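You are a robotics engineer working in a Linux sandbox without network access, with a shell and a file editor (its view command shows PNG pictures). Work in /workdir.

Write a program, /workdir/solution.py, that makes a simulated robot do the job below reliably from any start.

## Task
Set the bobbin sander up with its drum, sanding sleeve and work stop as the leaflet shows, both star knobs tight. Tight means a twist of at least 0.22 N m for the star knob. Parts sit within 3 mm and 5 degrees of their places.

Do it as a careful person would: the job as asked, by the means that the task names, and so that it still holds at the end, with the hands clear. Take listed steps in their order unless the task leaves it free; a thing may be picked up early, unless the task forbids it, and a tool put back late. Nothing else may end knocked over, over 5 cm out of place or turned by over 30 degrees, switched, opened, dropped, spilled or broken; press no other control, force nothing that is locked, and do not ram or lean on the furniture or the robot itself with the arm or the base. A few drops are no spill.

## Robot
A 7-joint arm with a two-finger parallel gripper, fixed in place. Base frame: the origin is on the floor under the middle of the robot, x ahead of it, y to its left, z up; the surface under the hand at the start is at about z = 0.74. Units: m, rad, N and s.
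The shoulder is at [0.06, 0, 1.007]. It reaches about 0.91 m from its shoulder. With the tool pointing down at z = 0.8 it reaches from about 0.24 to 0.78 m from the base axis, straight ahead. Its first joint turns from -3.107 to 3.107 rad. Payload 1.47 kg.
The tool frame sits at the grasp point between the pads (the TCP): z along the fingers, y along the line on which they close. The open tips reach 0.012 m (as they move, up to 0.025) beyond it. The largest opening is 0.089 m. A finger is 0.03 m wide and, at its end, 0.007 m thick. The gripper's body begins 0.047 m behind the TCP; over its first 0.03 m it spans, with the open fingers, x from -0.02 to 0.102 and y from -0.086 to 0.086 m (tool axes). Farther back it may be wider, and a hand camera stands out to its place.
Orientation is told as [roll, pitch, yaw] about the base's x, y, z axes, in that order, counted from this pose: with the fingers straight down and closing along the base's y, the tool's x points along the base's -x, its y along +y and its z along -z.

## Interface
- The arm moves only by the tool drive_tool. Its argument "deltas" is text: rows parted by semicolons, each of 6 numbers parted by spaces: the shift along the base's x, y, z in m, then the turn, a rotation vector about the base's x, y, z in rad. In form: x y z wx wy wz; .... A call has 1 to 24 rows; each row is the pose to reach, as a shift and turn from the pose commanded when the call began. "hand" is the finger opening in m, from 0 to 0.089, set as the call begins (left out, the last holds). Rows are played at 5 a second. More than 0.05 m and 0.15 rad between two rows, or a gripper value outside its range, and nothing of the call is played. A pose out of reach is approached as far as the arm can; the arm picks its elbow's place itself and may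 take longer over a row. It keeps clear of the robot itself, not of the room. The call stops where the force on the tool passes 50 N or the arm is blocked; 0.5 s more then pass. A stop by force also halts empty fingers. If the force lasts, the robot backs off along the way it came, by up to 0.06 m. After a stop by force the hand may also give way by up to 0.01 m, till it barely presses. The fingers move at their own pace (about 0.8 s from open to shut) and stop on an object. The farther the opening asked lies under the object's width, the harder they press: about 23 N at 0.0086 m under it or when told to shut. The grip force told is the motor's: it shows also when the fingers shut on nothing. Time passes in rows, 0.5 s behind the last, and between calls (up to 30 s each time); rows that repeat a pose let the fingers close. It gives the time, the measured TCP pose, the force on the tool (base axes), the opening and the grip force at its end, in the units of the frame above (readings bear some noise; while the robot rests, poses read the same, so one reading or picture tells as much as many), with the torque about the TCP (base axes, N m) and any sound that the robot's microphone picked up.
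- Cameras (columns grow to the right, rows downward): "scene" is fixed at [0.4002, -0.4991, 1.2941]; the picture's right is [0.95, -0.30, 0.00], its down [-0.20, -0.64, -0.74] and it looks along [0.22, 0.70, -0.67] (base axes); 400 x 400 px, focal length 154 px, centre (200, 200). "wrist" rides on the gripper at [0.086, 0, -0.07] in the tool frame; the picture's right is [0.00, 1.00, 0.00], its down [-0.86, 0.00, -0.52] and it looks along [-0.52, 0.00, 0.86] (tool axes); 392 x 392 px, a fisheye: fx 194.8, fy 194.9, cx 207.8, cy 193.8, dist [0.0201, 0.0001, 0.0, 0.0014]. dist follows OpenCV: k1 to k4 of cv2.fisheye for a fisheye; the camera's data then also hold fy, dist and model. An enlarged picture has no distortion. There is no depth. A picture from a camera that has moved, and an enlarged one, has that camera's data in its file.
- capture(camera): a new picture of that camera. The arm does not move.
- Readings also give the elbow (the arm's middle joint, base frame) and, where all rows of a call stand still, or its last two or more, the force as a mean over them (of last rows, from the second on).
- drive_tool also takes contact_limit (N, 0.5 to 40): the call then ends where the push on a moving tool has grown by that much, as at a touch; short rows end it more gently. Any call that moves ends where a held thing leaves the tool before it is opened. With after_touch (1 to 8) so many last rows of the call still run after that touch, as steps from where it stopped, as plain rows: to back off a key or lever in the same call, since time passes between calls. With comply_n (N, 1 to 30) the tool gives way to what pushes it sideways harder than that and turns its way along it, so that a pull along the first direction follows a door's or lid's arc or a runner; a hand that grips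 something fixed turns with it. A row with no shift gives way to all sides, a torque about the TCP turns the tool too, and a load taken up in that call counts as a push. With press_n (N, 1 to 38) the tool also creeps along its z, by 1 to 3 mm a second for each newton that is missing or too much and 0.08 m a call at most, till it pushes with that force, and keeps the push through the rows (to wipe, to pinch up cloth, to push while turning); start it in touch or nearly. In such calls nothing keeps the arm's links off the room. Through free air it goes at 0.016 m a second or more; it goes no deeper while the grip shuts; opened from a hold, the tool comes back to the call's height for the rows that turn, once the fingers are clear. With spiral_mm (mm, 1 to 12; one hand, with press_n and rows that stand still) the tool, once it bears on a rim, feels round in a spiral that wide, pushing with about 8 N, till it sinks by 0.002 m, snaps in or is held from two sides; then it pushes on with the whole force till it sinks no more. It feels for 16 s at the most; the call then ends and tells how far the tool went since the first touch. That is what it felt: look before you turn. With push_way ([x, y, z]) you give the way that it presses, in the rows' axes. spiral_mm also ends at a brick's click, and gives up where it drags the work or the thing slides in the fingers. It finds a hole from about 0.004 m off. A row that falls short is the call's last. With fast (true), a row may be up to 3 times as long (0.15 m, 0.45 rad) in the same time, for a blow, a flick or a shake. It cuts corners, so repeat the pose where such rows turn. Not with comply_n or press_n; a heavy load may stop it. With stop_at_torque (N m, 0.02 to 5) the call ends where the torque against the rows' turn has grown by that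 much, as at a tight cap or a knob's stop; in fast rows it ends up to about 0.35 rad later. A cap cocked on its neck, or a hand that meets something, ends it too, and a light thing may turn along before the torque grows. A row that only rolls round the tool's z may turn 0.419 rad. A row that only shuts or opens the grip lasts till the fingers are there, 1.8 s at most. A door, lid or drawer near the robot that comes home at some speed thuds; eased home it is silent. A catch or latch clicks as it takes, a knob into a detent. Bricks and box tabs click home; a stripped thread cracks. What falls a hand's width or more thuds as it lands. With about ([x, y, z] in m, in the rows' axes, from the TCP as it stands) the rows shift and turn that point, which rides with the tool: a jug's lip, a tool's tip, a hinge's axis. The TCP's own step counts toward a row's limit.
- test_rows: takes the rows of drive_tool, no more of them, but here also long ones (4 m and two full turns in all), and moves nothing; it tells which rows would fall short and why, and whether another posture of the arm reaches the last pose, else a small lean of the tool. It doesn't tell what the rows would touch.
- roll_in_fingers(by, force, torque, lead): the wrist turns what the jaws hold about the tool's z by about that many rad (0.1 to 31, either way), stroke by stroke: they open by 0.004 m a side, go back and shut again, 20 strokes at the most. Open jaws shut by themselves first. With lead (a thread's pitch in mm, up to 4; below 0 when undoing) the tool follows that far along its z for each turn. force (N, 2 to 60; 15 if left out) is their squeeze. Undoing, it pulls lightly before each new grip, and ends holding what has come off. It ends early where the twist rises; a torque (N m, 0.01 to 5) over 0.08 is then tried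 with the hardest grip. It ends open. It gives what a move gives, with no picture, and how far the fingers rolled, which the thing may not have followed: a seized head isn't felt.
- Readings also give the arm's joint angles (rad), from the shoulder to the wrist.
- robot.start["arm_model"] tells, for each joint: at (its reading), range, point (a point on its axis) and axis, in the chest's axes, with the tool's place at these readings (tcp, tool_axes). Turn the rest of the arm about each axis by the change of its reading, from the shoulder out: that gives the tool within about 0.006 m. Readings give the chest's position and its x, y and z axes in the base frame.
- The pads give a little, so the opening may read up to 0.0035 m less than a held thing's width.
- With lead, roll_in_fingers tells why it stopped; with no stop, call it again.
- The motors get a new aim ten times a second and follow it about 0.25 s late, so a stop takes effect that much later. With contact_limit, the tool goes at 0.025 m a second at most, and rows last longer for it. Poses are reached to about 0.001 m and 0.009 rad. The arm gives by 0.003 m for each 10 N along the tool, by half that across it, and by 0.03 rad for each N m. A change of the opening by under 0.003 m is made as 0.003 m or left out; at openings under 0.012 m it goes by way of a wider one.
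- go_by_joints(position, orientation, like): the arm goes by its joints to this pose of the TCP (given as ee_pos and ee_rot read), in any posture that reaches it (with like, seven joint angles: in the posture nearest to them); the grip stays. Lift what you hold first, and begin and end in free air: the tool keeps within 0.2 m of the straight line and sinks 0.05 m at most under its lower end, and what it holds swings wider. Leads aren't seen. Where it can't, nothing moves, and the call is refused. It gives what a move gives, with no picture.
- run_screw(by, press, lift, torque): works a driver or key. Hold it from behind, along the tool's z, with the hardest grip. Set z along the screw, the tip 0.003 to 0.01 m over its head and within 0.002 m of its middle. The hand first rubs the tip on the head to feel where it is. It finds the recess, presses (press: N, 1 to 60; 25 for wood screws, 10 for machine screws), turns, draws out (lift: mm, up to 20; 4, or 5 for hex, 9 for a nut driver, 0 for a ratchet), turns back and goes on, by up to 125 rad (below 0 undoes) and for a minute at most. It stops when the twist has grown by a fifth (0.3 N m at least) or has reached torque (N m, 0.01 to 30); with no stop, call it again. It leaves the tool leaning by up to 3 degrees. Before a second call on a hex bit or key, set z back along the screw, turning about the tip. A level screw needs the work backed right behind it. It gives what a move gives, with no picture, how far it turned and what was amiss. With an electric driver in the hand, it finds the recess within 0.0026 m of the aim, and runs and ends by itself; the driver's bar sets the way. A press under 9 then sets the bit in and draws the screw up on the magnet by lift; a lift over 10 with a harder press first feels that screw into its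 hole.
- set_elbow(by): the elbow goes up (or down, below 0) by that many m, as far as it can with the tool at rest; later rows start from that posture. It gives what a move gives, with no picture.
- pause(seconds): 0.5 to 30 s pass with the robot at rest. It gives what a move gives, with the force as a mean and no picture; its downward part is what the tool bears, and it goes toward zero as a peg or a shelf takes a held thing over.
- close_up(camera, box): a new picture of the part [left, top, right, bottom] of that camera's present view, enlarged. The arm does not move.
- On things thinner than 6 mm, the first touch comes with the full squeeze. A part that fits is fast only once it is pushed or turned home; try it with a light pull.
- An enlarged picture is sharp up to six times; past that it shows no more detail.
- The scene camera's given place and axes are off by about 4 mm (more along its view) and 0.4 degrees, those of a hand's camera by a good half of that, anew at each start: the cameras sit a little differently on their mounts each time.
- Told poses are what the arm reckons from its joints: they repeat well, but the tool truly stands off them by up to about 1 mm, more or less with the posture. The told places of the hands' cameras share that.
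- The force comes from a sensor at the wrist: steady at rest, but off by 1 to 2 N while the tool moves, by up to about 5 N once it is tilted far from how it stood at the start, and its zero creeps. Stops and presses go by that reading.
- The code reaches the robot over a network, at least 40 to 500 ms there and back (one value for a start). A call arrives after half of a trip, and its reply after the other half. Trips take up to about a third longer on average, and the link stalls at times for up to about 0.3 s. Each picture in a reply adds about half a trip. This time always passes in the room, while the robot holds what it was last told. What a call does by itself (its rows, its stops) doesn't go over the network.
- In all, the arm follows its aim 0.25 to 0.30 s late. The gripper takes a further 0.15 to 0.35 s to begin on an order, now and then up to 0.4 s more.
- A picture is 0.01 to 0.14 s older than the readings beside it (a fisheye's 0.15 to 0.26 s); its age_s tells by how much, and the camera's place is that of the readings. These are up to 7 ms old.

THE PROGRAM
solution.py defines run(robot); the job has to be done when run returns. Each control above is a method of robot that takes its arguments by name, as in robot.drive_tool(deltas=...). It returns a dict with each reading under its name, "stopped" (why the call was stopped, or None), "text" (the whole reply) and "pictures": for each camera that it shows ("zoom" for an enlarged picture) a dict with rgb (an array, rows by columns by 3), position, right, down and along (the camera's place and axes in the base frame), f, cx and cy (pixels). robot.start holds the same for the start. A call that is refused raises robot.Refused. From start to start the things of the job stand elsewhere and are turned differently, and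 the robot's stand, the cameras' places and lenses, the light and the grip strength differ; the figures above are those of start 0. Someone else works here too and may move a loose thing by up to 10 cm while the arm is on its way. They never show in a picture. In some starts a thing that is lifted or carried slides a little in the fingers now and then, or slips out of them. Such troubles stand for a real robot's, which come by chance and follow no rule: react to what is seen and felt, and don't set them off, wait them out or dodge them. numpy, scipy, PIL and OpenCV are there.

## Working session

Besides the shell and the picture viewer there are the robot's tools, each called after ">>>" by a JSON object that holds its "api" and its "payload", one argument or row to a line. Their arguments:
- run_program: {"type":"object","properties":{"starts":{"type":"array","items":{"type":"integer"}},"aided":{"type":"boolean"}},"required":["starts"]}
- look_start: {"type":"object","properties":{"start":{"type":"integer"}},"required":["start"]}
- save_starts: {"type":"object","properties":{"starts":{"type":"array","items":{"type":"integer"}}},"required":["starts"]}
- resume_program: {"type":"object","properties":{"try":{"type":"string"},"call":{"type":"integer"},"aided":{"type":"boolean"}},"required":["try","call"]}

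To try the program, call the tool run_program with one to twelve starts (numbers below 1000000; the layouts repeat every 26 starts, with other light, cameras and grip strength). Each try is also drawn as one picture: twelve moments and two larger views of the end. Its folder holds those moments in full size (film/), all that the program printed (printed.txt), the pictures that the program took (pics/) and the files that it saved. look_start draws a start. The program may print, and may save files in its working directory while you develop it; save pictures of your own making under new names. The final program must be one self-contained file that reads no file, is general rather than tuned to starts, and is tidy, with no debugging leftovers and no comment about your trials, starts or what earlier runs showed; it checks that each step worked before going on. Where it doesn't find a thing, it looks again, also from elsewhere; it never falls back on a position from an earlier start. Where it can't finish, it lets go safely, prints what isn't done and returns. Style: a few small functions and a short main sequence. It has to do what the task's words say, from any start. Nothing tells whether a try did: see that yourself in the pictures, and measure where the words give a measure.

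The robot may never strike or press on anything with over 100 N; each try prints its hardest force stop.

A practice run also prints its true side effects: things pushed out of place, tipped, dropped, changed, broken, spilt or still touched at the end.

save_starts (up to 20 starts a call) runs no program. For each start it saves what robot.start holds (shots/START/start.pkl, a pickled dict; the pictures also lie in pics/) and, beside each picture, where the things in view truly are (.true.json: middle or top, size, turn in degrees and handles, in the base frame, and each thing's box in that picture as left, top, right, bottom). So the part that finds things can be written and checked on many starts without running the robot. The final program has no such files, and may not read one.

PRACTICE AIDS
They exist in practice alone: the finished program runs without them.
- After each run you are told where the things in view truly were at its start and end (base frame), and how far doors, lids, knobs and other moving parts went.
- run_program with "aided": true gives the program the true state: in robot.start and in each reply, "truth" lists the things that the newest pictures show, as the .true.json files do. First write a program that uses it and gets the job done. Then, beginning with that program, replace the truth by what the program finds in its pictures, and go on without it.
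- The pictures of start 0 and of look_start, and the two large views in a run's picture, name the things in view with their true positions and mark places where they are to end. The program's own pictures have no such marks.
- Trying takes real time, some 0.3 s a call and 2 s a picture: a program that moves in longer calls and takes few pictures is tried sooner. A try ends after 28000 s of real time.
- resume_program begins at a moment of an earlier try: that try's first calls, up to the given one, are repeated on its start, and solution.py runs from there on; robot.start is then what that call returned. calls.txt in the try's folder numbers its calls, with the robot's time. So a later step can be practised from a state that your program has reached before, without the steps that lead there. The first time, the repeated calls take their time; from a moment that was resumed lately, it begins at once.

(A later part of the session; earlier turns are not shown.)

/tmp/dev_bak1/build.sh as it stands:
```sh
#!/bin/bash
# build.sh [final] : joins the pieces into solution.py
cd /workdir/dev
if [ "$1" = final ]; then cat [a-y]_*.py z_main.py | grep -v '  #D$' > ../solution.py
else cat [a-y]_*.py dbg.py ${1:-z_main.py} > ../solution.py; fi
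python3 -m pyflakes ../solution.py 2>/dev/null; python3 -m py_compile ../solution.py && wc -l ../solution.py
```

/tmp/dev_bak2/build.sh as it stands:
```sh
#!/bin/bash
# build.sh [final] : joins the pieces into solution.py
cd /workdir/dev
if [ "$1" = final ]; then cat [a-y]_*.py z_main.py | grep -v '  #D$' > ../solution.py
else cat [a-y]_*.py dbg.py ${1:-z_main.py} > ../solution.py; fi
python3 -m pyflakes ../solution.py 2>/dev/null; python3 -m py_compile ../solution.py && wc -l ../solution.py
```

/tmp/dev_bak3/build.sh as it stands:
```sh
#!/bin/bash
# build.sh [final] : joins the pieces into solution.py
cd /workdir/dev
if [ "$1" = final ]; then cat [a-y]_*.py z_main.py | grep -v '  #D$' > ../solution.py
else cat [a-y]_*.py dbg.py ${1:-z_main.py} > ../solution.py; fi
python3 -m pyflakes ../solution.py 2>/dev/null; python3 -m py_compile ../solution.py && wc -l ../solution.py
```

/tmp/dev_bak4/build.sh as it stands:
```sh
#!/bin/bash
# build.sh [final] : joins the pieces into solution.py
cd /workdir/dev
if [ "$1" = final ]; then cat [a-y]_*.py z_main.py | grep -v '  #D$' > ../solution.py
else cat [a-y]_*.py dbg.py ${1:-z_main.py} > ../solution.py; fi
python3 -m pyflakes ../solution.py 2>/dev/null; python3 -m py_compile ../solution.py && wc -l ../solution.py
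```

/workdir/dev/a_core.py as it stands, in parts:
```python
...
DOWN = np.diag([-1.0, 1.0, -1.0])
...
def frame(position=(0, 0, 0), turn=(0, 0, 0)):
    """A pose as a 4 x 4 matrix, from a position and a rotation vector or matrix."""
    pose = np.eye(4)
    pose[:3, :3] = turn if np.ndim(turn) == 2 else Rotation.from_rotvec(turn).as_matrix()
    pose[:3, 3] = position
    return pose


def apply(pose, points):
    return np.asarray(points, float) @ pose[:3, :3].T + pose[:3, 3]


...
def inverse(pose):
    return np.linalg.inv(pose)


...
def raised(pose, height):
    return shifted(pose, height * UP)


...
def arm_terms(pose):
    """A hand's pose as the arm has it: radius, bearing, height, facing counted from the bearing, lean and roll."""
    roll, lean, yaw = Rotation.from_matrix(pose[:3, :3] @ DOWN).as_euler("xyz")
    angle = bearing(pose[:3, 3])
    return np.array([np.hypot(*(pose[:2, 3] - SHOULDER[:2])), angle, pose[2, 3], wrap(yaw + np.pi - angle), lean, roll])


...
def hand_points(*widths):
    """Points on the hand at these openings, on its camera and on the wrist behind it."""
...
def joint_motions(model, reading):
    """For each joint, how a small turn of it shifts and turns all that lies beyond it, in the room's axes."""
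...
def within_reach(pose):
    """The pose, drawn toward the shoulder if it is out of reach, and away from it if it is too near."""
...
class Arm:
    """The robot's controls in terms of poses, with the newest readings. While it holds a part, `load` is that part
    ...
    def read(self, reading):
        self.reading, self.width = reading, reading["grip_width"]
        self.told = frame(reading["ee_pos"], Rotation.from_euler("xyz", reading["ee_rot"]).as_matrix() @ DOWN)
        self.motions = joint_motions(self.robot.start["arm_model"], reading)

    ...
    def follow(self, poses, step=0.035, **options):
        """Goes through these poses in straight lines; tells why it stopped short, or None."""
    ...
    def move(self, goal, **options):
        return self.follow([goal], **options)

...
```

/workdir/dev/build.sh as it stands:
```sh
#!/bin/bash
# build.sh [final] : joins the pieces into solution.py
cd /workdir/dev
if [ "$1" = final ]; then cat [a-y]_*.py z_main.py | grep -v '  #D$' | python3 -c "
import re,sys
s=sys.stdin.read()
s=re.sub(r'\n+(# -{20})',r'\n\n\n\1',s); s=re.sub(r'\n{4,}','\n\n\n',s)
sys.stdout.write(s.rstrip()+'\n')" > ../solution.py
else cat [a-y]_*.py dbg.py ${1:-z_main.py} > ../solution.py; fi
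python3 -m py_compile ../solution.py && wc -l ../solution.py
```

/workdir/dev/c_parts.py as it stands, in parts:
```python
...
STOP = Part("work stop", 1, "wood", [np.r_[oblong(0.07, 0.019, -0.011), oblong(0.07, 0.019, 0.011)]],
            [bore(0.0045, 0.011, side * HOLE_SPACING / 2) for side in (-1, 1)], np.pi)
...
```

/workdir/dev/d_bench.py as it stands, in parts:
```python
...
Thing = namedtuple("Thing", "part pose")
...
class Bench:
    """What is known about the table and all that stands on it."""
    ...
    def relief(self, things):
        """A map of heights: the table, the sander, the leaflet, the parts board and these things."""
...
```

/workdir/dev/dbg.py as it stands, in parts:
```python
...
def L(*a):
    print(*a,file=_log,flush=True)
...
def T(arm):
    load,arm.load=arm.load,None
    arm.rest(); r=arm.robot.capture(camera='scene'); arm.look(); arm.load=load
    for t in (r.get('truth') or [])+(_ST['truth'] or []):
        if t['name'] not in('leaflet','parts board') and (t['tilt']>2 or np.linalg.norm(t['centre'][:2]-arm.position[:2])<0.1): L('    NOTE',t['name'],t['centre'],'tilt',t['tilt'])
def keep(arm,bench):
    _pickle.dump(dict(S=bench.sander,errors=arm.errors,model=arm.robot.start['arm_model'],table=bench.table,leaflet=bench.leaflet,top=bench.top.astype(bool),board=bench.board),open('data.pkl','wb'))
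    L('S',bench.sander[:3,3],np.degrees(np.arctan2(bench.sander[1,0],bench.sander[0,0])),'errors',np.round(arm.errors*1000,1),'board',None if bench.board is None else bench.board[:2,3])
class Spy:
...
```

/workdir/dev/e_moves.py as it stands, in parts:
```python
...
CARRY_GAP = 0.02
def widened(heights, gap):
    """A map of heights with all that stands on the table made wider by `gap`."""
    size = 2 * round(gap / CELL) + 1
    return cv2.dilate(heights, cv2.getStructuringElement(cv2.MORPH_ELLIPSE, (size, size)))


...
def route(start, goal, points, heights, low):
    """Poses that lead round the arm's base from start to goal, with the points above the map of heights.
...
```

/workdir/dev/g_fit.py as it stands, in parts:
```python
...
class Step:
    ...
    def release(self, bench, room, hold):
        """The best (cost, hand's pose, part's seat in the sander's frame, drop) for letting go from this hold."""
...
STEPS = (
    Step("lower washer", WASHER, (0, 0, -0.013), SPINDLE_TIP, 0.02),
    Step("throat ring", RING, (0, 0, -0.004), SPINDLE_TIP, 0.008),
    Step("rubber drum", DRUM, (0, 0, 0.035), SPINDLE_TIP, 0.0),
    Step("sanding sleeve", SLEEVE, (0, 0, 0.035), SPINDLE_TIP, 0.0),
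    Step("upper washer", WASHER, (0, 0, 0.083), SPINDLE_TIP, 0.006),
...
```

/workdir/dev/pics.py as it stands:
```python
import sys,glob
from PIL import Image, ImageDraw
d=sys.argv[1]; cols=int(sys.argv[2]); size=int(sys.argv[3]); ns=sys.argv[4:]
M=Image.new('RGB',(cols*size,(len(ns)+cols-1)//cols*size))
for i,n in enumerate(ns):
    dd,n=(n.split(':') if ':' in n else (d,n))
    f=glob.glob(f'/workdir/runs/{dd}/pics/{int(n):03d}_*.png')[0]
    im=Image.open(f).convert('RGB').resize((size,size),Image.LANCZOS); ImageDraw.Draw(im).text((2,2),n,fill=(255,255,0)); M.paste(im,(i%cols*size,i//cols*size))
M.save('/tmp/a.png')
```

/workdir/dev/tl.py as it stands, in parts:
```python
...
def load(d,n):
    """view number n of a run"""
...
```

View /workdir/runs/037_start1039/film.png

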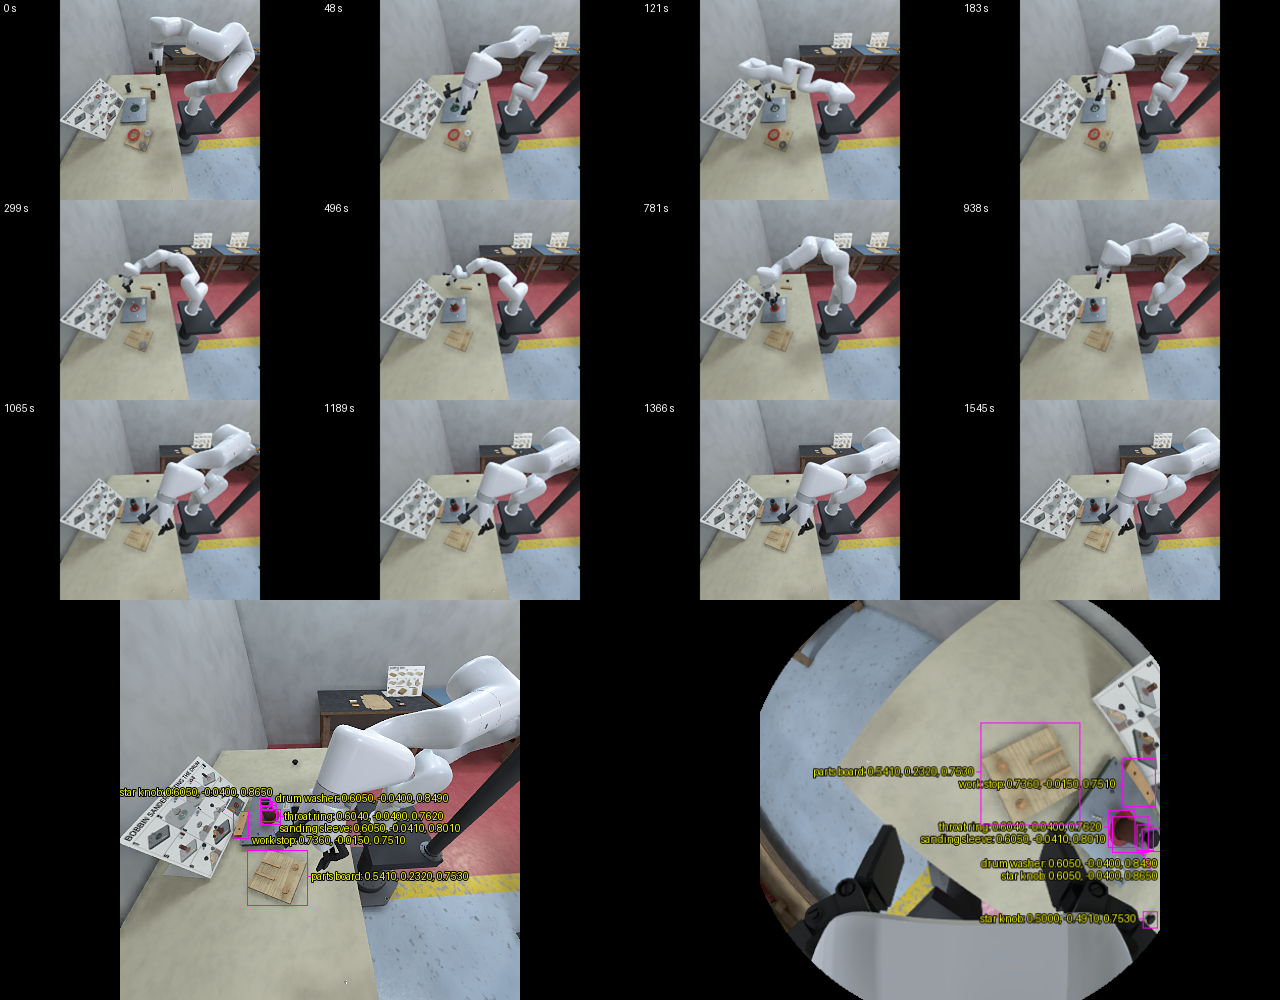

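```bash
cd /workdir && grep -E "^  #(38[6-9]|390) " runs/037_start1039/log.txt | cut -c1-260; for r in 037_start31 037_start1094 037_start1031 037_start1085 037_start1081 031_start26; do echo $r; grep -A60 "STEP work stop" runs/$r/log.txt | grep "contact_limit': 10" | sed 's/ F=.* J=/ J=/' | cut -c1-200; done
cat > dev/ex9.py <<'EOF'
def restore(robot, run_name, done):
    data=_pickle.load(open('/workdir/runs/'+run_name+'/data.pkl','rb')); B=Bench.__new__(Bench)
    robot = Spy(robot)
    if 'arm_model' not in robot.start: robot.start=dict(robot.start,arm_model=data['model'])
    arm = Arm(robot)
    B.table,B.sander,B.top,B.leaflet,B.loose=data['table'],data['S'],data['top'].astype(np.float32),data['leaflet'],[]
    B.board,B.failed_grips=data.get('board'),[]
    B.fitted=[Thing(s.part,B.sander@s.seat) for s in STEPS[:done]]
    arm.errors=data['errors']; keep(arm,B)
    return arm,B
def run(robot):
    arm,bench=restore(robot,'037_start1039',6)
    step=STEPS[6]
    n=_pickle.load(open('/workdir/runs/037_start1039/note385_between.pkl','rb'))
    arm.load=STOP; arm.asked=0.027
    arm.hold=inverse(raised(n['pose'],0.0136))@arm.pose
    room = step.room(bench, bench.loose + bench.fitted)
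    seat, drop = step.release(bench, room, arm.hold)[3:]
    goal=within_reach(raised(bench.sander @ seat @ arm.hold, step.entry + CARRY_GAP))
    heights = widened(bench.relief(bench.loose + bench.fitted), 0.016) + CARRY_GAP
    points = np.r_[hand_points(arm.width), apply(inverse(arm.hold), arm.load.bulk)]
    poses=route(arm.pose, goal, points, heights, True) + [goal]
    for p in poses: L(arm_terms(p), p[:3,3])
    arm.follow(poses[:19],contact_limit=10)
    for p in poses[19:]:
        arm.move(p,contact_limit=10); T(arm)
EOF
dev/build.sh ex9.py
```

```text
  #386 drive {'contact_limit': 4, 'n': 1} t=859.2 p=[0.5081, -0.359, 0.7731] r=[0.007, 0.702, 2.953] F=[0.1, -1.0, 0.8] T=[0.11, 0.11, 0.08] w=0.0577 g=0.1 J=[-0.8, 0.5, 0.1, 2.1, 1.8, 0.3, -2.2] 
  #387 drive {'hand': 0.027, 'n': 6} t=861.7 p=[0.508, -0.359, 0.7731] r=[0.007, 0.702, 2.953] F=[-0.4, -0.8, 1.5] T=[0.17, 0.21, 0.1] w=0.0381 g=27.7 J=[-0.8, 0.5, 0.1, 2.1, 1.8, 0.3, -2.2] mean force: [-0.02, -0.98, 1.24]
  #388 drive {'n': 3} t=862.9 p=[0.5078, -0.3587, 0.7867] r=[0.007, 0.7, 2.953] F=[0.1, -1.0, 0.1] T=[0.12, 0.11, 0.09] w=0.0381 g=27.6 J=[-0.8, 0.5, 0.1, 2.1, 1.7, 0.3, -2.2] 
  #389 drive {'contact_limit': 10, 'n': 20} t=879.2 p=[0.6084, -0.0894, 0.9315] r=[-0.003, 0.703, 3.069] F=[0.4, -0.6, 0.3] T=[0.08, 0.16, 0.04] w=0.0381 g=27.8 J=[-0.4, 0.1, 0.3, 2.4, 0.7, -0.0, -0.7] 
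  #390 drive {'contact_limit': 10, 'n': 11} t=885.3 p=[0.6153, 0.0069, 0.9397] r=[-0.023, 0.745, 3.077] F=[-0.1, 4.1, -9.7] T=[-0.26, -0.52, -0.26] w=0.0263 g=0.0 J=[0.1, 0.0, -0.2, 2.4, -0.7, -0.1, 0.7] stops so far: 1, the hardest at 52 N stopped in row 8: t
037_start31
  #321 drive {'contact_limit': 10, 'n': 20} t=751.9 p=[0.5349, 0.1107, 0.9319] r=[0.004, 0.696, 3.095] J=[-0.1, -0.2, 0.3, 2.6, -1.0, 0.1, 1.2] 
  #322 drive {'contact_limit': 10, 'n': 5} t=757.4 p=[0.6011, 0.16, 0.8551] r=[-0.002, 0.702, -3.139] J=[-0.1, 0.3, 0.3, 2.2, -1.7, 0.2, 1.8] 
037_start1094
  #344 drive {'contact_limit': 10, 'n': 20} t=782.7 p=[0.6075, 0.0341, 0.9315] r=[-0.007, 0.702, -3.035] J=[-0.0, 0.0, 0.2, 2.4, 0.5, -0.0, -0.5] 
  #345 drive {'contact_limit': 10, 'n': 7} t=789.4 p=[0.6008, 0.1112, 0.8569] r=[0.0, 0.698, -3.14] J=[0.6, 0.3, -0.5, 2.2, -1.9, -0.1, 2.0] 
037_start1031
  #313 drive {'contact_limit': 10, 'n': 20} t=773.0 p=[0.4954, 0.3579, 0.8523] r=[0.002, 0.695, -2.88] J=[-0.2, 0.5, 1.0, 2.2, -1.7, 0.6, 1.8] 
  #314 drive {'contact_limit': 10, 'n': 16} t=786.2 p=[0.3823, 0.5374, 0.8552] r=[-0.002, 0.702, -2.359] J=[0.1, 0.7, 1.0, 2.0, -1.8, 0.6, 1.5] 
037_start1085
  #324 drive {'contact_limit': 10, 'n': 20} t=714.6 p=[0.5401, 0.3677, 0.8358] r=[-0.003, 0.703, -2.52] J=[0.3, 0.5, 0.6, 2.1, 1.2, -0.4, -1.2] 
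  #325 drive {'contact_limit': 10, 'n': 17} t=728.9 p=[0.3819, 0.5388, 0.8555] r=[0.005, 0.698, -2.356] J=[0.8, 0.7, 0.6, 1.8, 1.6, -0.6, -1.5] 
037_start1081
  #367 drive {'contact_limit': 10, 'n': 20} t=788.5 p=[0.3951, 0.4766, 0.9331] r=[0.002, 0.7, -2.798] J=[1.4, 0.2, -0.4, 2.1, -0.9, 0.5, 1.5] 
  #368 drive {'contact_limit': 10, 'n': 9} t=796.3 p=[0.3826, 0.6091, 0.856] r=[0.002, 0.7, -2.349] J=[1.3, 0.6, -0.2, 1.8, -0.8, 0.1, 1.1] 
031_start26
  #315 drive {'contact_limit': 10, 'n': 20} t=752.2 p=[0.5258, 0.018, 0.8433] r=[-0.003, 0.696, -2.88] J=[0.5, 0.1, -0.4, 2.5, 2.1, 0.1, -2.2] 
  #316 drive {'contact_limit': 10, 'n': 17} t=765.1 p=[0.5494, 0.2104, 0.8432] r=[0.002, 0.702, -3.138] J=[-1.6, -0.5, 2.2, 2.5, 0.3, -0.2, 0.4] 
1554 ../solution.py
```

>>> {"api": "resume_program", "payload": {
  "try": "037_start1039",
  "call": 388,
  "aided": true
}}

```text
start 1039: the program crashed; ended at 912 s after 31 calls; force stops 0; side effects: sander stop is still touched; picture: runs/038_start1039/film.png
truly, at the start (base frame, m): drum washer middle [0.507, 0.294, 0.765], turned -112.0 degrees; throat ring middle [0.58, 0.216, 0.766], turned -112.0 degrees; rubber drum middle [0.715, -0.315, 0.785], turned 29.0 degrees; sanding sleeve middle [0.428, -0.193, 0.785], turned -113.0 degrees; drum washer middle [0.474, 0.212, 0.765], turned -112.0 degrees; work stop middle [0.512, -0.359, 0.751], turned -102.0 degrees; star knob middle [0.352, -0.408, 0.753], turned 15.0 degrees
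truly, at the end (base frame, m): drum washer middle [0.605, -0.04, 0.849], turned -141.0 degrees; throat ring middle [0.604, -0.04, 0.762], turned -106.0 degrees; sanding sleeve middle [0.605, -0.04, 0.801], turned -78.0 degrees; work stop middle [0.633, -0.074, 0.888], turned -54.0 degrees; star knob middle [0.605, -0.04, 0.865], turned 48.0 degrees; star knob middle [0.5, -0.491, 0.753], turned 10.0 degrees; leaflet middle [0.859, 0.012, 0.873], turned -99.0 degrees; parts board middle [0.541, 0.232, 0.753], turned -112.0 degrees
Traceback (most recent call last):
  File "solution.py", line 1554, in run
    arm.move(p,contact_limit=10); T(arm)
    ~~~~~~~~^^^^^^^^^^^^^^^^^^^^
  File "solution.py", line 308, in move
    return self.follow([goal], **options)
           ~~~~~~~~~~~^^^^^^^^^^^^^^^^^^^
  File "solution.py", line 302, in follow
    stopped = self.drive(rows, **options)
  File "solution.py", line 289, in drive
    return self.call("drive_tool", deltas=text, **options)
           ~~~~~~~~~^^^^^^^^^^^^^^^^^^^^^^^^^^^^^^^^^^^^^^
  File "solution.py", line 284, in call
    raise Trouble(f"the {part.name} slipped out of the fingers")
<run_path>.Trouble: the work stop slipped out of the fingers
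```

```bash
cd /workdir && grep -v "pause\|capture" runs/038_start1039/log.txt | cut -c1-330; ls runs/038_start1039/pics | grep png | tr '\n' ' '
```

```text
S [ 0.6056 -0.0408  0.766 ] -0.028180062993637324 errors [-0.   0.9 -1.4 -0.5  0.8  0.6 -0.1  0.9  3.4 -2.2  1.1 -2.2 -6. ] board [0.5408 0.2313]
[ 0.5738 -0.6761  0.7929  0.4854  0.6999  0.0063] [ 0.5076 -0.3591  0.7929]
[ 0.5727 -0.6459  0.7929  0.463   0.6999  0.0063] [ 0.5173 -0.3447  0.7929]
[ 0.5716 -0.6157  0.7929  0.4405  0.6999  0.0063] [ 0.5266 -0.3301  0.7929]
[ 0.5704 -0.5855  0.7929  0.4181  0.7     0.0063] [ 0.5354 -0.3152  0.7929]
[ 0.5693 -0.5552  0.7929  0.3956  0.7     0.0063] [ 0.5438 -0.3001  0.7929]
[ 0.5682 -0.525   0.7929  0.3732  0.7     0.0063] [ 0.5516 -0.2848  0.7929]
[ 0.567  -0.4948  0.7929  0.3508  0.7     0.0063] [ 0.559  -0.2693  0.7929]
[ 0.5659 -0.4646  0.7929  0.3283  0.7001  0.0063] [ 0.5659 -0.2535  0.7929]
[ 0.5648 -0.4344  0.8188  0.3059  0.7001  0.0062] [ 0.5723 -0.2377  0.8188]
[ 0.5636 -0.4041  0.8189  0.2834  0.7001  0.0062] [ 0.5782 -0.2216  0.8189]
[ 0.5625 -0.3739  0.8189  0.261   0.7001  0.0062] [ 0.5836 -0.2055  0.8189]
[ 0.5614 -0.3437  0.8189  0.2385  0.7002  0.0062] [ 0.5885 -0.1892  0.8189]
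[ 0.5602 -0.3135  0.8189  0.2161  0.7002  0.0062] [ 0.5929 -0.1728  0.8189]
[ 0.5591 -0.2833  0.8802  0.1937  0.7002  0.0062] [ 0.5968 -0.1563  0.8802]
[ 0.558  -0.253   0.8802  0.1712  0.7002  0.0062] [ 0.6002 -0.1397  0.8802]
[ 0.5568 -0.2228  0.918   0.1488  0.7003  0.0062] [ 0.6031 -0.1231  0.918 ]
[ 0.5557 -0.1926  0.9318  0.1263  0.7003  0.0062] [ 0.6054 -0.1064  0.9318]
[ 0.5546 -0.1624  0.9318  0.1039  0.7003  0.0062] [ 0.6073 -0.0897  0.9318]
[ 0.5534 -0.1322  0.9318  0.0814  0.7003  0.0062] [ 0.6086 -0.0729  0.9318]
[ 0.5523 -0.1019  0.9318  0.059   0.7004  0.0062] [ 0.6094 -0.0562  0.9318]
[ 0.5512 -0.0717  0.9318  0.0366  0.7004  0.0062] [ 0.6098 -0.0395  0.9318]
[ 0.55   -0.0415  0.9318  0.0141  0.7004  0.0062] [ 0.6096 -0.0228  0.9318]
[ 0.5489 -0.0113  0.9318 -0.0083  0.7004  0.0062] [ 0.6089 -0.0062  0.9318]
[ 0.5478  0.0189  0.9318 -0.0308  0.7004  0.0062] [0.6077 0.0104 0.9318]
[ 0.5466  0.0492  0.9318 -0.0532  0.7005  0.0062] [0.606  0.0269 0.9318]
[ 0.5455  0.0794  0.9177 -0.0757  0.7005  0.0062] [0.6038 0.0433 0.9177]
[ 0.5444  0.1096  0.8796 -0.0981  0.7005  0.0062] [0.6011 0.0595 0.8796]
[ 0.5444  0.1096  0.8558 -0.0981  0.7005  0.0062] [0.6011 0.0595 0.8558]
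  #1 drive {'contact_limit': 10, 'n': 20} t=879.3 p=[0.6081, -0.0887, 0.9326] r=[0.007, 0.702, 3.082] F=[0.3, -0.6, 0.1] T=[0.08, 0.13, 0.06] w=0.0381 g=27.7 J=[-0.4, 0.1, 0.3, 2.4, 0.6, -0.0, -0.7] 
  #2 drive {'contact_limit': 10, 'n': 1} t=880.8 p=[0.6084, -0.0722, 0.9321] r=[0.005, 0.702, 3.089] F=[0.3, -0.5, 0.2] T=[0.06, 0.14, 0.05] w=0.0381 g=27.7 J=[-0.3, 0.1, 0.3, 2.4, 0.6, -0.0, -0.6] 
  #3 drive {'contact_limit': 10, 'n': 1} t=882.1 p=[0.609, -0.0566, 0.932] r=[0.005, 0.7, 3.107] F=[-0.2, -1.2, -0.1] T=[0.11, 0.09, 0.1] w=0.0381 g=28.0 J=[-0.3, 0.1, 0.2, 2.4, 0.5, -0.0, -0.5] 
    NOTE drum washer [0.605, -0.04, 0.849] tilt 0
    NOTE throat ring [0.604, -0.04, 0.762] tilt 0
    NOTE rubber drum [0.605, -0.041, 0.801] tilt 0
    NOTE sanding sleeve [0.605, -0.041, 0.801] tilt 0
    NOTE drum washer [0.605, -0.04, 0.753] tilt 0
    NOTE work stop [0.614, -0.057, 0.907] tilt 2
    NOTE star knob [0.605, -0.04, 0.865] tilt 0
    NOTE drum washer [0.605, -0.04, 0.849] tilt 0
    NOTE throat ring [0.604, -0.04, 0.762] tilt 0
    NOTE sanding sleeve [0.605, -0.041, 0.801] tilt 0
    NOTE work stop [0.614, -0.057, 0.907] tilt 2
    NOTE star knob [0.605, -0.04, 0.865] tilt 0
  #9 drive {'contact_limit': 10, 'n': 1} t=888.1 p=[0.6102, -0.0372, 0.9316] r=[0.011, 0.702, 3.117] F=[0.0, 3.2, 0.4] T=[-0.23, 0.11, -0.2] w=0.0381 g=28.2 J=[-0.2, 0.0, 0.1, 2.4, 0.2, -0.0, -0.2] 
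    NOTE throat ring [0.604, -0.04, 0.762] tilt 0
    NOTE sanding sleeve [0.605, -0.041, 0.801] tilt 0
    NOTE work stop [0.601, -0.05, 0.895] tilt 1
    NOTE throat ring [0.604, -0.04, 0.762] tilt 0
    NOTE sanding sleeve [0.605, -0.041, 0.801] tilt 0
  #24 drive {'contact_limit': 10, 'n': 2} t=906.0 p=[0.6067, 0.0177, 0.926] r=[0.007, 0.698, -3.098] F=[-1.2, 14.2, -8.4] T=[-0.68, -0.54, -0.52] w=0.0377 g=28.0 J=[-0.0, 0.0, 0.1, 2.5, -0.1, -0.1, 0.1] stops so far: 1 stopped in row 2: the arm was blocked; the commanded pose is now the measured one
    NOTE drum washer [0.605, -0.04, 0.849] tilt 0
    NOTE throat ring [0.604, -0.04, 0.762] tilt 0
    NOTE sanding sleeve [0.605, -0.04, 0.801] tilt 0
    NOTE work stop [0.633, -0.068, 0.894] tilt 77
    NOTE star knob [0.605, -0.04, 0.865] tilt 0
    NOTE drum washer [0.605, -0.04, 0.849] tilt 0
    NOTE throat ring [0.604, -0.04, 0.762] tilt 0
    NOTE sanding sleeve [0.605, -0.04, 0.801] tilt 0
    NOTE work stop [0.633, -0.068, 0.894] tilt 77
    NOTE star knob [0.605, -0.04, 0.865] tilt 0
  #31 drive {'contact_limit': 10, 'n': 2} t=912.3 p=[0.6107, -0.0513, 0.9458] r=[0.022, 0.73, 3.072] F=[0.8, -1.5, 2.8] T=[0.05, 0.13, 0.07] w=0.0266 g=0.4 J=[-0.1, 0.0, -0.0, 2.4, -0.1, -0.1, 0.1] stops so far: 2 stopped in row 1: the held thing left the tool; the commanded pose is now the measured one
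444_scene.png 446_wrist.png 454_scene.png 461_wrist.png 466_scene.png 468_wrist.png 
```

```bash
cd /workdir && sed -n '/^  #3 /,/^  #24 /p' runs/038_start1039/log.txt | grep "^  #" | cut -c1-250 | head -30;  python3 dev/pics.py 038_start1039 3 500 444 454 466 446 461 468
```

```text
  #3 drive {'contact_limit': 10, 'n': 1} t=882.1 p=[0.609, -0.0566, 0.932] r=[0.005, 0.7, 3.107] F=[-0.2, -1.2, -0.1] T=[0.11, 0.09, 0.1] w=0.0381 g=28.0 J=[-0.3, 0.1, 0.2, 2.4, 0.5, -0.0, -0.5] 
  #4 pause {'seconds': 0.5} t=883.2 p=[0.6092, -0.0564, 0.9323] r=[0.005, 0.702, 3.106] F=[0.0, -1.0, 0.2] T=[0.09, 0.12, 0.08] w=0.0381 g=27.1 J=[-0.3, 0.1, 0.2, 2.4, 0.5, -0.0, -0.5] mean force: [0.06, -0.88, 0.1]
  #5 pause {'seconds': 0.5} t=884.4 p=[0.6092, -0.0563, 0.9323] r=[0.005, 0.702, 3.106] F=[0.0, -0.9, 0.2] T=[0.09, 0.12, 0.08] w=0.0381 g=27.7 J=[-0.3, 0.1, 0.2, 2.4, 0.5, -0.0, -0.5] mean force: [0.06, -0.9, 0.19]
  #6 capture
  #7 pause {'seconds': 0.5} t=885.7 p=[0.6092, -0.0563, 0.9323] r=[0.005, 0.702, 3.106] F=[0.1, -0.8, 0.3] T=[0.08, 0.13, 0.07] w=0.0381 g=27.7 J=[-0.3, 0.1, 0.2, 2.4, 0.5, -0.0, -0.5] mean force: [0.04, -0.94, 0.19]
  #8 capture
  #9 drive {'contact_limit': 10, 'n': 1} t=888.1 p=[0.6102, -0.0372, 0.9316] r=[0.011, 0.702, 3.117] F=[0.0, 3.2, 0.4] T=[-0.23, 0.11, -0.2] w=0.0381 g=28.2 J=[-0.2, 0.0, 0.1, 2.4, 0.2, -0.0, -0.2] 
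  #10 pause {'seconds': 0.5} t=889.2 p=[0.6068, -0.0459, 0.9298] r=[0.016, 0.698, 3.103] F=[-1.5, -2.5, -2.4] T=[0.1, -0.14, 0.11] w=0.0381 g=28.1 J=[-0.2, 0.0, 0.1, 2.5, 0.2, -0.1, -0.2] mean force: [-0.27, -0.27, 0.39]
  #11 pause {'seconds': 0.5} t=890.3 p=[0.6036, -0.066, 0.9272] r=[0.008, 0.693, 3.059] F=[-4.4, -23.5, -3.8] T=[1.6, -0.36, 1.32] w=0.0381 g=27.9 J=[-0.2, 0.0, 0.1, 2.5, 0.2, -0.1, -0.2] mean force: [-0.1, -0.65, 0.28]
  #12 pause {'seconds': 0.5} t=891.4 p=[0.5975, -0.0404, 0.9209] r=[0.014, 0.689, 3.089] F=[-3.2, -3.1, -0.2] T=[0.3, -0.03, 0.26] w=0.0374 g=28.0 J=[-0.1, 0.0, 0.0, 2.5, 0.1, -0.1, -0.1] mean force: [-0.03, 0.76, 0.98]
  #13 pause {'seconds': 0.5} t=892.6 p=[0.6209, -0.0304, 0.9431] r=[-0.003, 0.717, 3.135] F=[9.3, 2.6, 6.5] T=[0.06, 1.19, 0.08] w=0.0374 g=28.0 J=[-0.3, 0.1, 0.3, 2.4, 0.4, -0.0, -0.4] mean force: [0.34, -1.62, -0.29]
  #14 pause {'seconds': 0.5} t=893.7 p=[0.5947, -0.0725, 0.9185] r=[0.014, 0.686, 3.035] F=[-5.1, -24.8, -8.6] T=[1.47, -0.54, 1.26] w=0.0381 g=28.0 J=[-0.1, 0.0, -0.0, 2.5, 0.1, -0.1, -0.1] mean force: [-1.57, -1.77, -0.89]
  #15 pause {'seconds': 0.5} t=894.8 p=[0.622, 0.0053, 0.9445] r=[-0.002, 0.714, -3.091] F=[7.6, 28.8, 8.4] T=[-1.7, 1.13, -1.45] w=0.0374 g=28.4 J=[-0.2, 0.0, 0.3, 2.4, 0.3, -0.0, -0.3] mean force: [0.14, -0.25, 0.37]
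  #16 capture
  #17 pause {'seconds': 0.5} t=896.1 p=[0.6149, 0.0235, 0.939] r=[0.019, 0.701, -3.059] F=[2.1, 36.8, 3.8] T=[-2.53, 0.41, -2.05] w=0.0381 g=28.0 J=[-0.1, 0.0, 0.2, 2.4, 0.1, -0.0, -0.2] mean force: [0.11, 0.52, 0.22]
  #18 pause {'seconds': 0.5} t=897.3 p=[0.599, -0.104, 0.9257] r=[0.004, 0.7, 2.99] F=[-5.4, -38.6, -3.2] T=[2.61, -0.33, 2.19] w=0.0381 g=27.7 J=[-0.2, 0.1, 0.1, 2.5, 0.3, -0.1, -0.3] mean force: [0.07, -2.26, 0.37]
  #19 pause {'seconds': 0.5} t=898.4 p=[0.6167, 0.0221, 0.9401] r=[0.017, 0.703, -3.061] F=[1.6, 35.2, 6.0] T=[-2.37, 0.45, -1.94] w=0.0381 g=27.7 J=[-0.1, 0.0, 0.2, 2.4, 0.2, -0.0, -0.2] mean force: [-1.03, 0.28, 0.4]
  #20 pause {'seconds': 0.5} t=899.5 p=[0.6013, -0.0994, 0.9275] r=[0.003, 0.703, 3.0] F=[-6.4, -38.2, -5.6] T=[2.5, -0.71, 2.19] w=0.0381 g=27.9 J=[-0.2, 0.1, 0.1, 2.4, 0.3, -0.1, -0.3] mean force: [-0.58, -2.98, -0.27]
  #21 pause {'seconds': 0.5} t=900.6 p=[0.6115, 0.0183, 0.9353] r=[0.018, 0.7, -3.077] F=[0.4, 34.0, 4.3] T=[-2.27, 0.37, -1.83] w=0.0381 g=27.7 J=[-0.1, 0.0, 0.1, 2.4, 0.1, -0.0, -0.1] mean force: [-0.7, 0.68, 0.31]
  #22 pause {'seconds': 0.5} t=901.8 p=[0.6076, -0.0904, 0.933] r=[0.002, 0.709, 3.025] F=[-2.5, -37.3, -0.1] T=[2.69, 0.02, 2.24] w=0.0381 g=27.3 J=[-0.3, 0.1, 0.2, 2.4, 0.3, -0.1, -0.3] mean force: [-0.69, -3.05, 0.14]
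  #23 capture
  #24 drive {'contact_limit': 10, 'n': 2} t=906.0 p=[0.6067, 0.0177, 0.926] r=[0.007, 0.698, -3.098] F=[-1.2, 14.2, -8.4] T=[-0.68, -0.54, -0.52] w=0.0377 g=28.0 J=[-0.0, 0.0, 0.1, 2.5, -0.1, -0.1, 0.1] stops so far: 1 stopped in row 2: the arm was b
```

View /tmp/a.png

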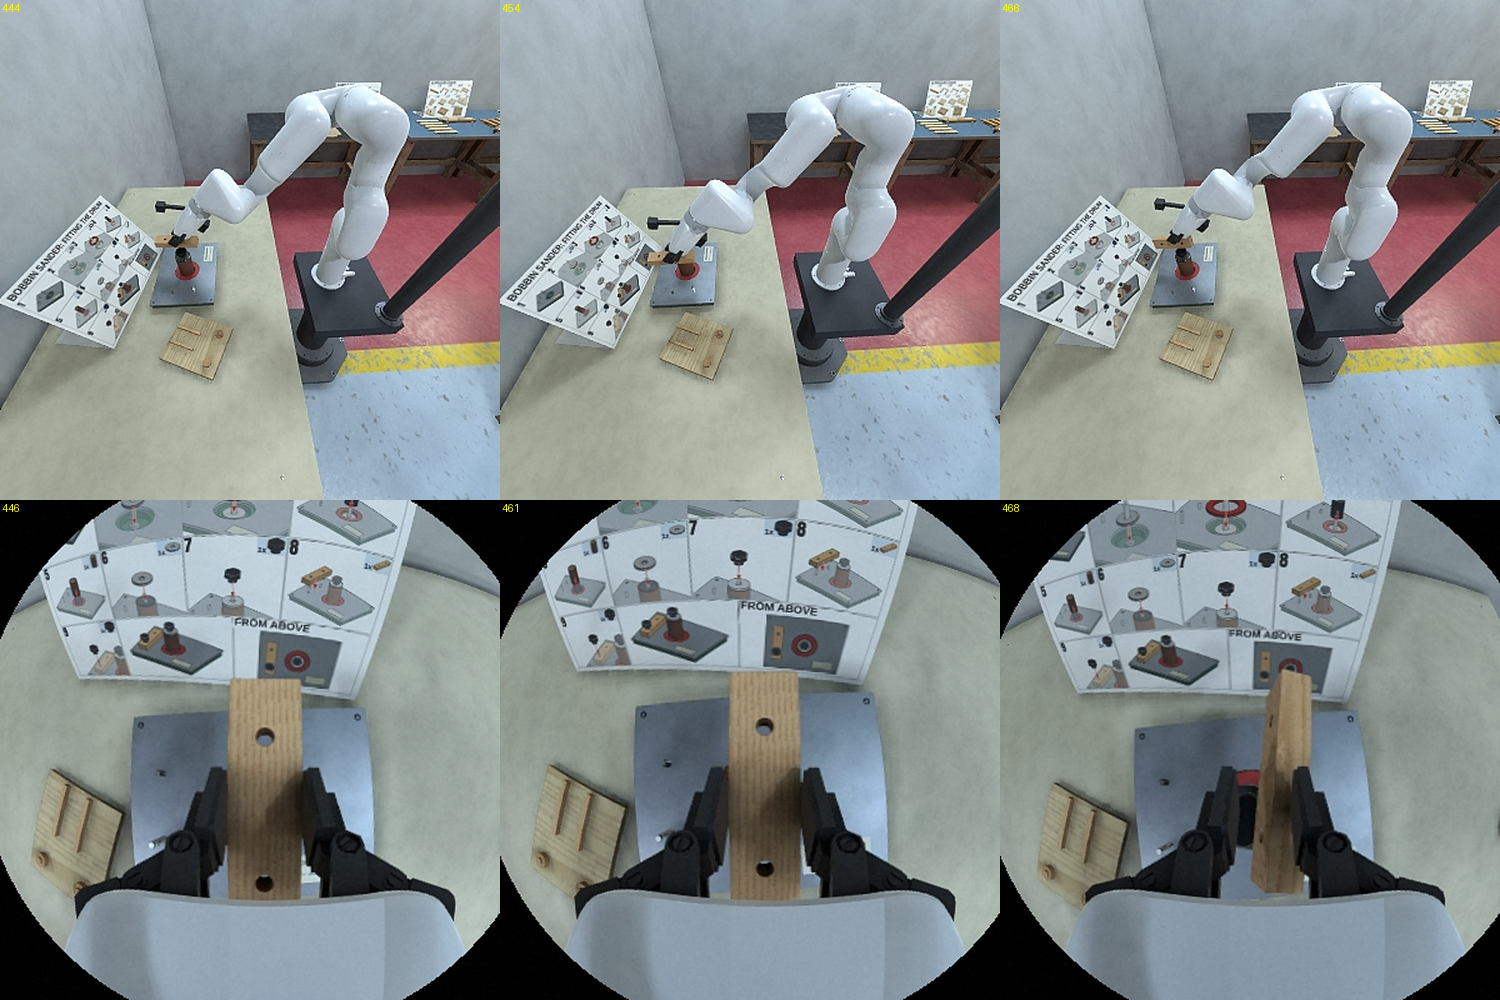

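```bash
cd /workdir && cat > /tmp/an3.py <<'EOF'
exec(open('/workdir/dev/lay.py').read().split("if __name__")[0])
import re
st=pickle.load(open('/workdir/shots/0/start.pkl','rb')); model=st['arm_model']
print({k:np.round(v,3).tolist() for k,v in model.items()})
def sv(J):
    m=joint_motions(model,{'chest position':st['chest position'],'joint angles':J})
    link=frame(st['chest position'])
    for p,a,at,q in zip(model['point'],model['axis'],model['at'],J): link=link@frame(p,np.multiply(a,q-at))@inverse(frame(p))
    tcp=apply(link,model['tcp'])
    Jm=np.c_[m[:,:3]+np.cross(m[:,3:],tcp),0.3*m[:,3:]]
    return np.linalg.svd(Jm)[1][-1]
rows=[]
for f in sorted(glob.glob('/workdir/runs/0[1-3]*/log.txt')):
    prev=None;n=0
    for l in open(f):
        m=re.search(r'#(\d+) (\w+) .*? p=\[(.*?)\] r=\[(.*?)\] F=\[(.*?)\].*J=\[(.*?)\]',l)
        if not m: continue
        p,r,F,J=(np.array(m[i].split(','),float) for i in (3,4,5,6))
        if m[2]=='pause' and prev is not None:
            H=frame(p,Rotation.from_euler('xyz',r).as_matrix()@DOWN)
            n+=1
            rows.append((sv(J),f.split('/')[3],int(m[1]),n,np.linalg.norm(p-prev)*1000,arm_terms(H),J))
        else: n=0
        prev=p
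print(len(rows))
print('moving pauses')
for r in rows:
    if r[3]>=3 and r[4]>0.5 and '038' not in r[1]: print('%.3f'%r[0],*r[1:4],'%.1f'%r[4],np.round(r[5],2),r[6])
print('least sv')
seen=set()
for r in sorted(rows,key=lambda r:r[0]):
    k=(r[1],r[2]-r[3])
    if k in seen: continue
    seen.add(k)
    same=[x for x in rows if (x[1],x[2]-x[3])==k]
    print('%.3f'%r[0],r[1],r[2],[round(x[4],1) for x in same],np.round(r[5],2),r[6])
    if len(seen)>45: break
EOF
python3 /tmp/an3.py
```

```text
Traceback (most recent call last):
  File "/tmp/an3.py", line 4, in <module>
    print({k:np.round(v,3).tolist() for k,v in model.items()})
             ~~~~~~~~^^^^^
numpy._core._exceptions._UFuncOutputCastingError: Cannot cast ufunc 'multiply' output from dtype('float64') to dtype('bool') with casting rule 'same_kind'
```

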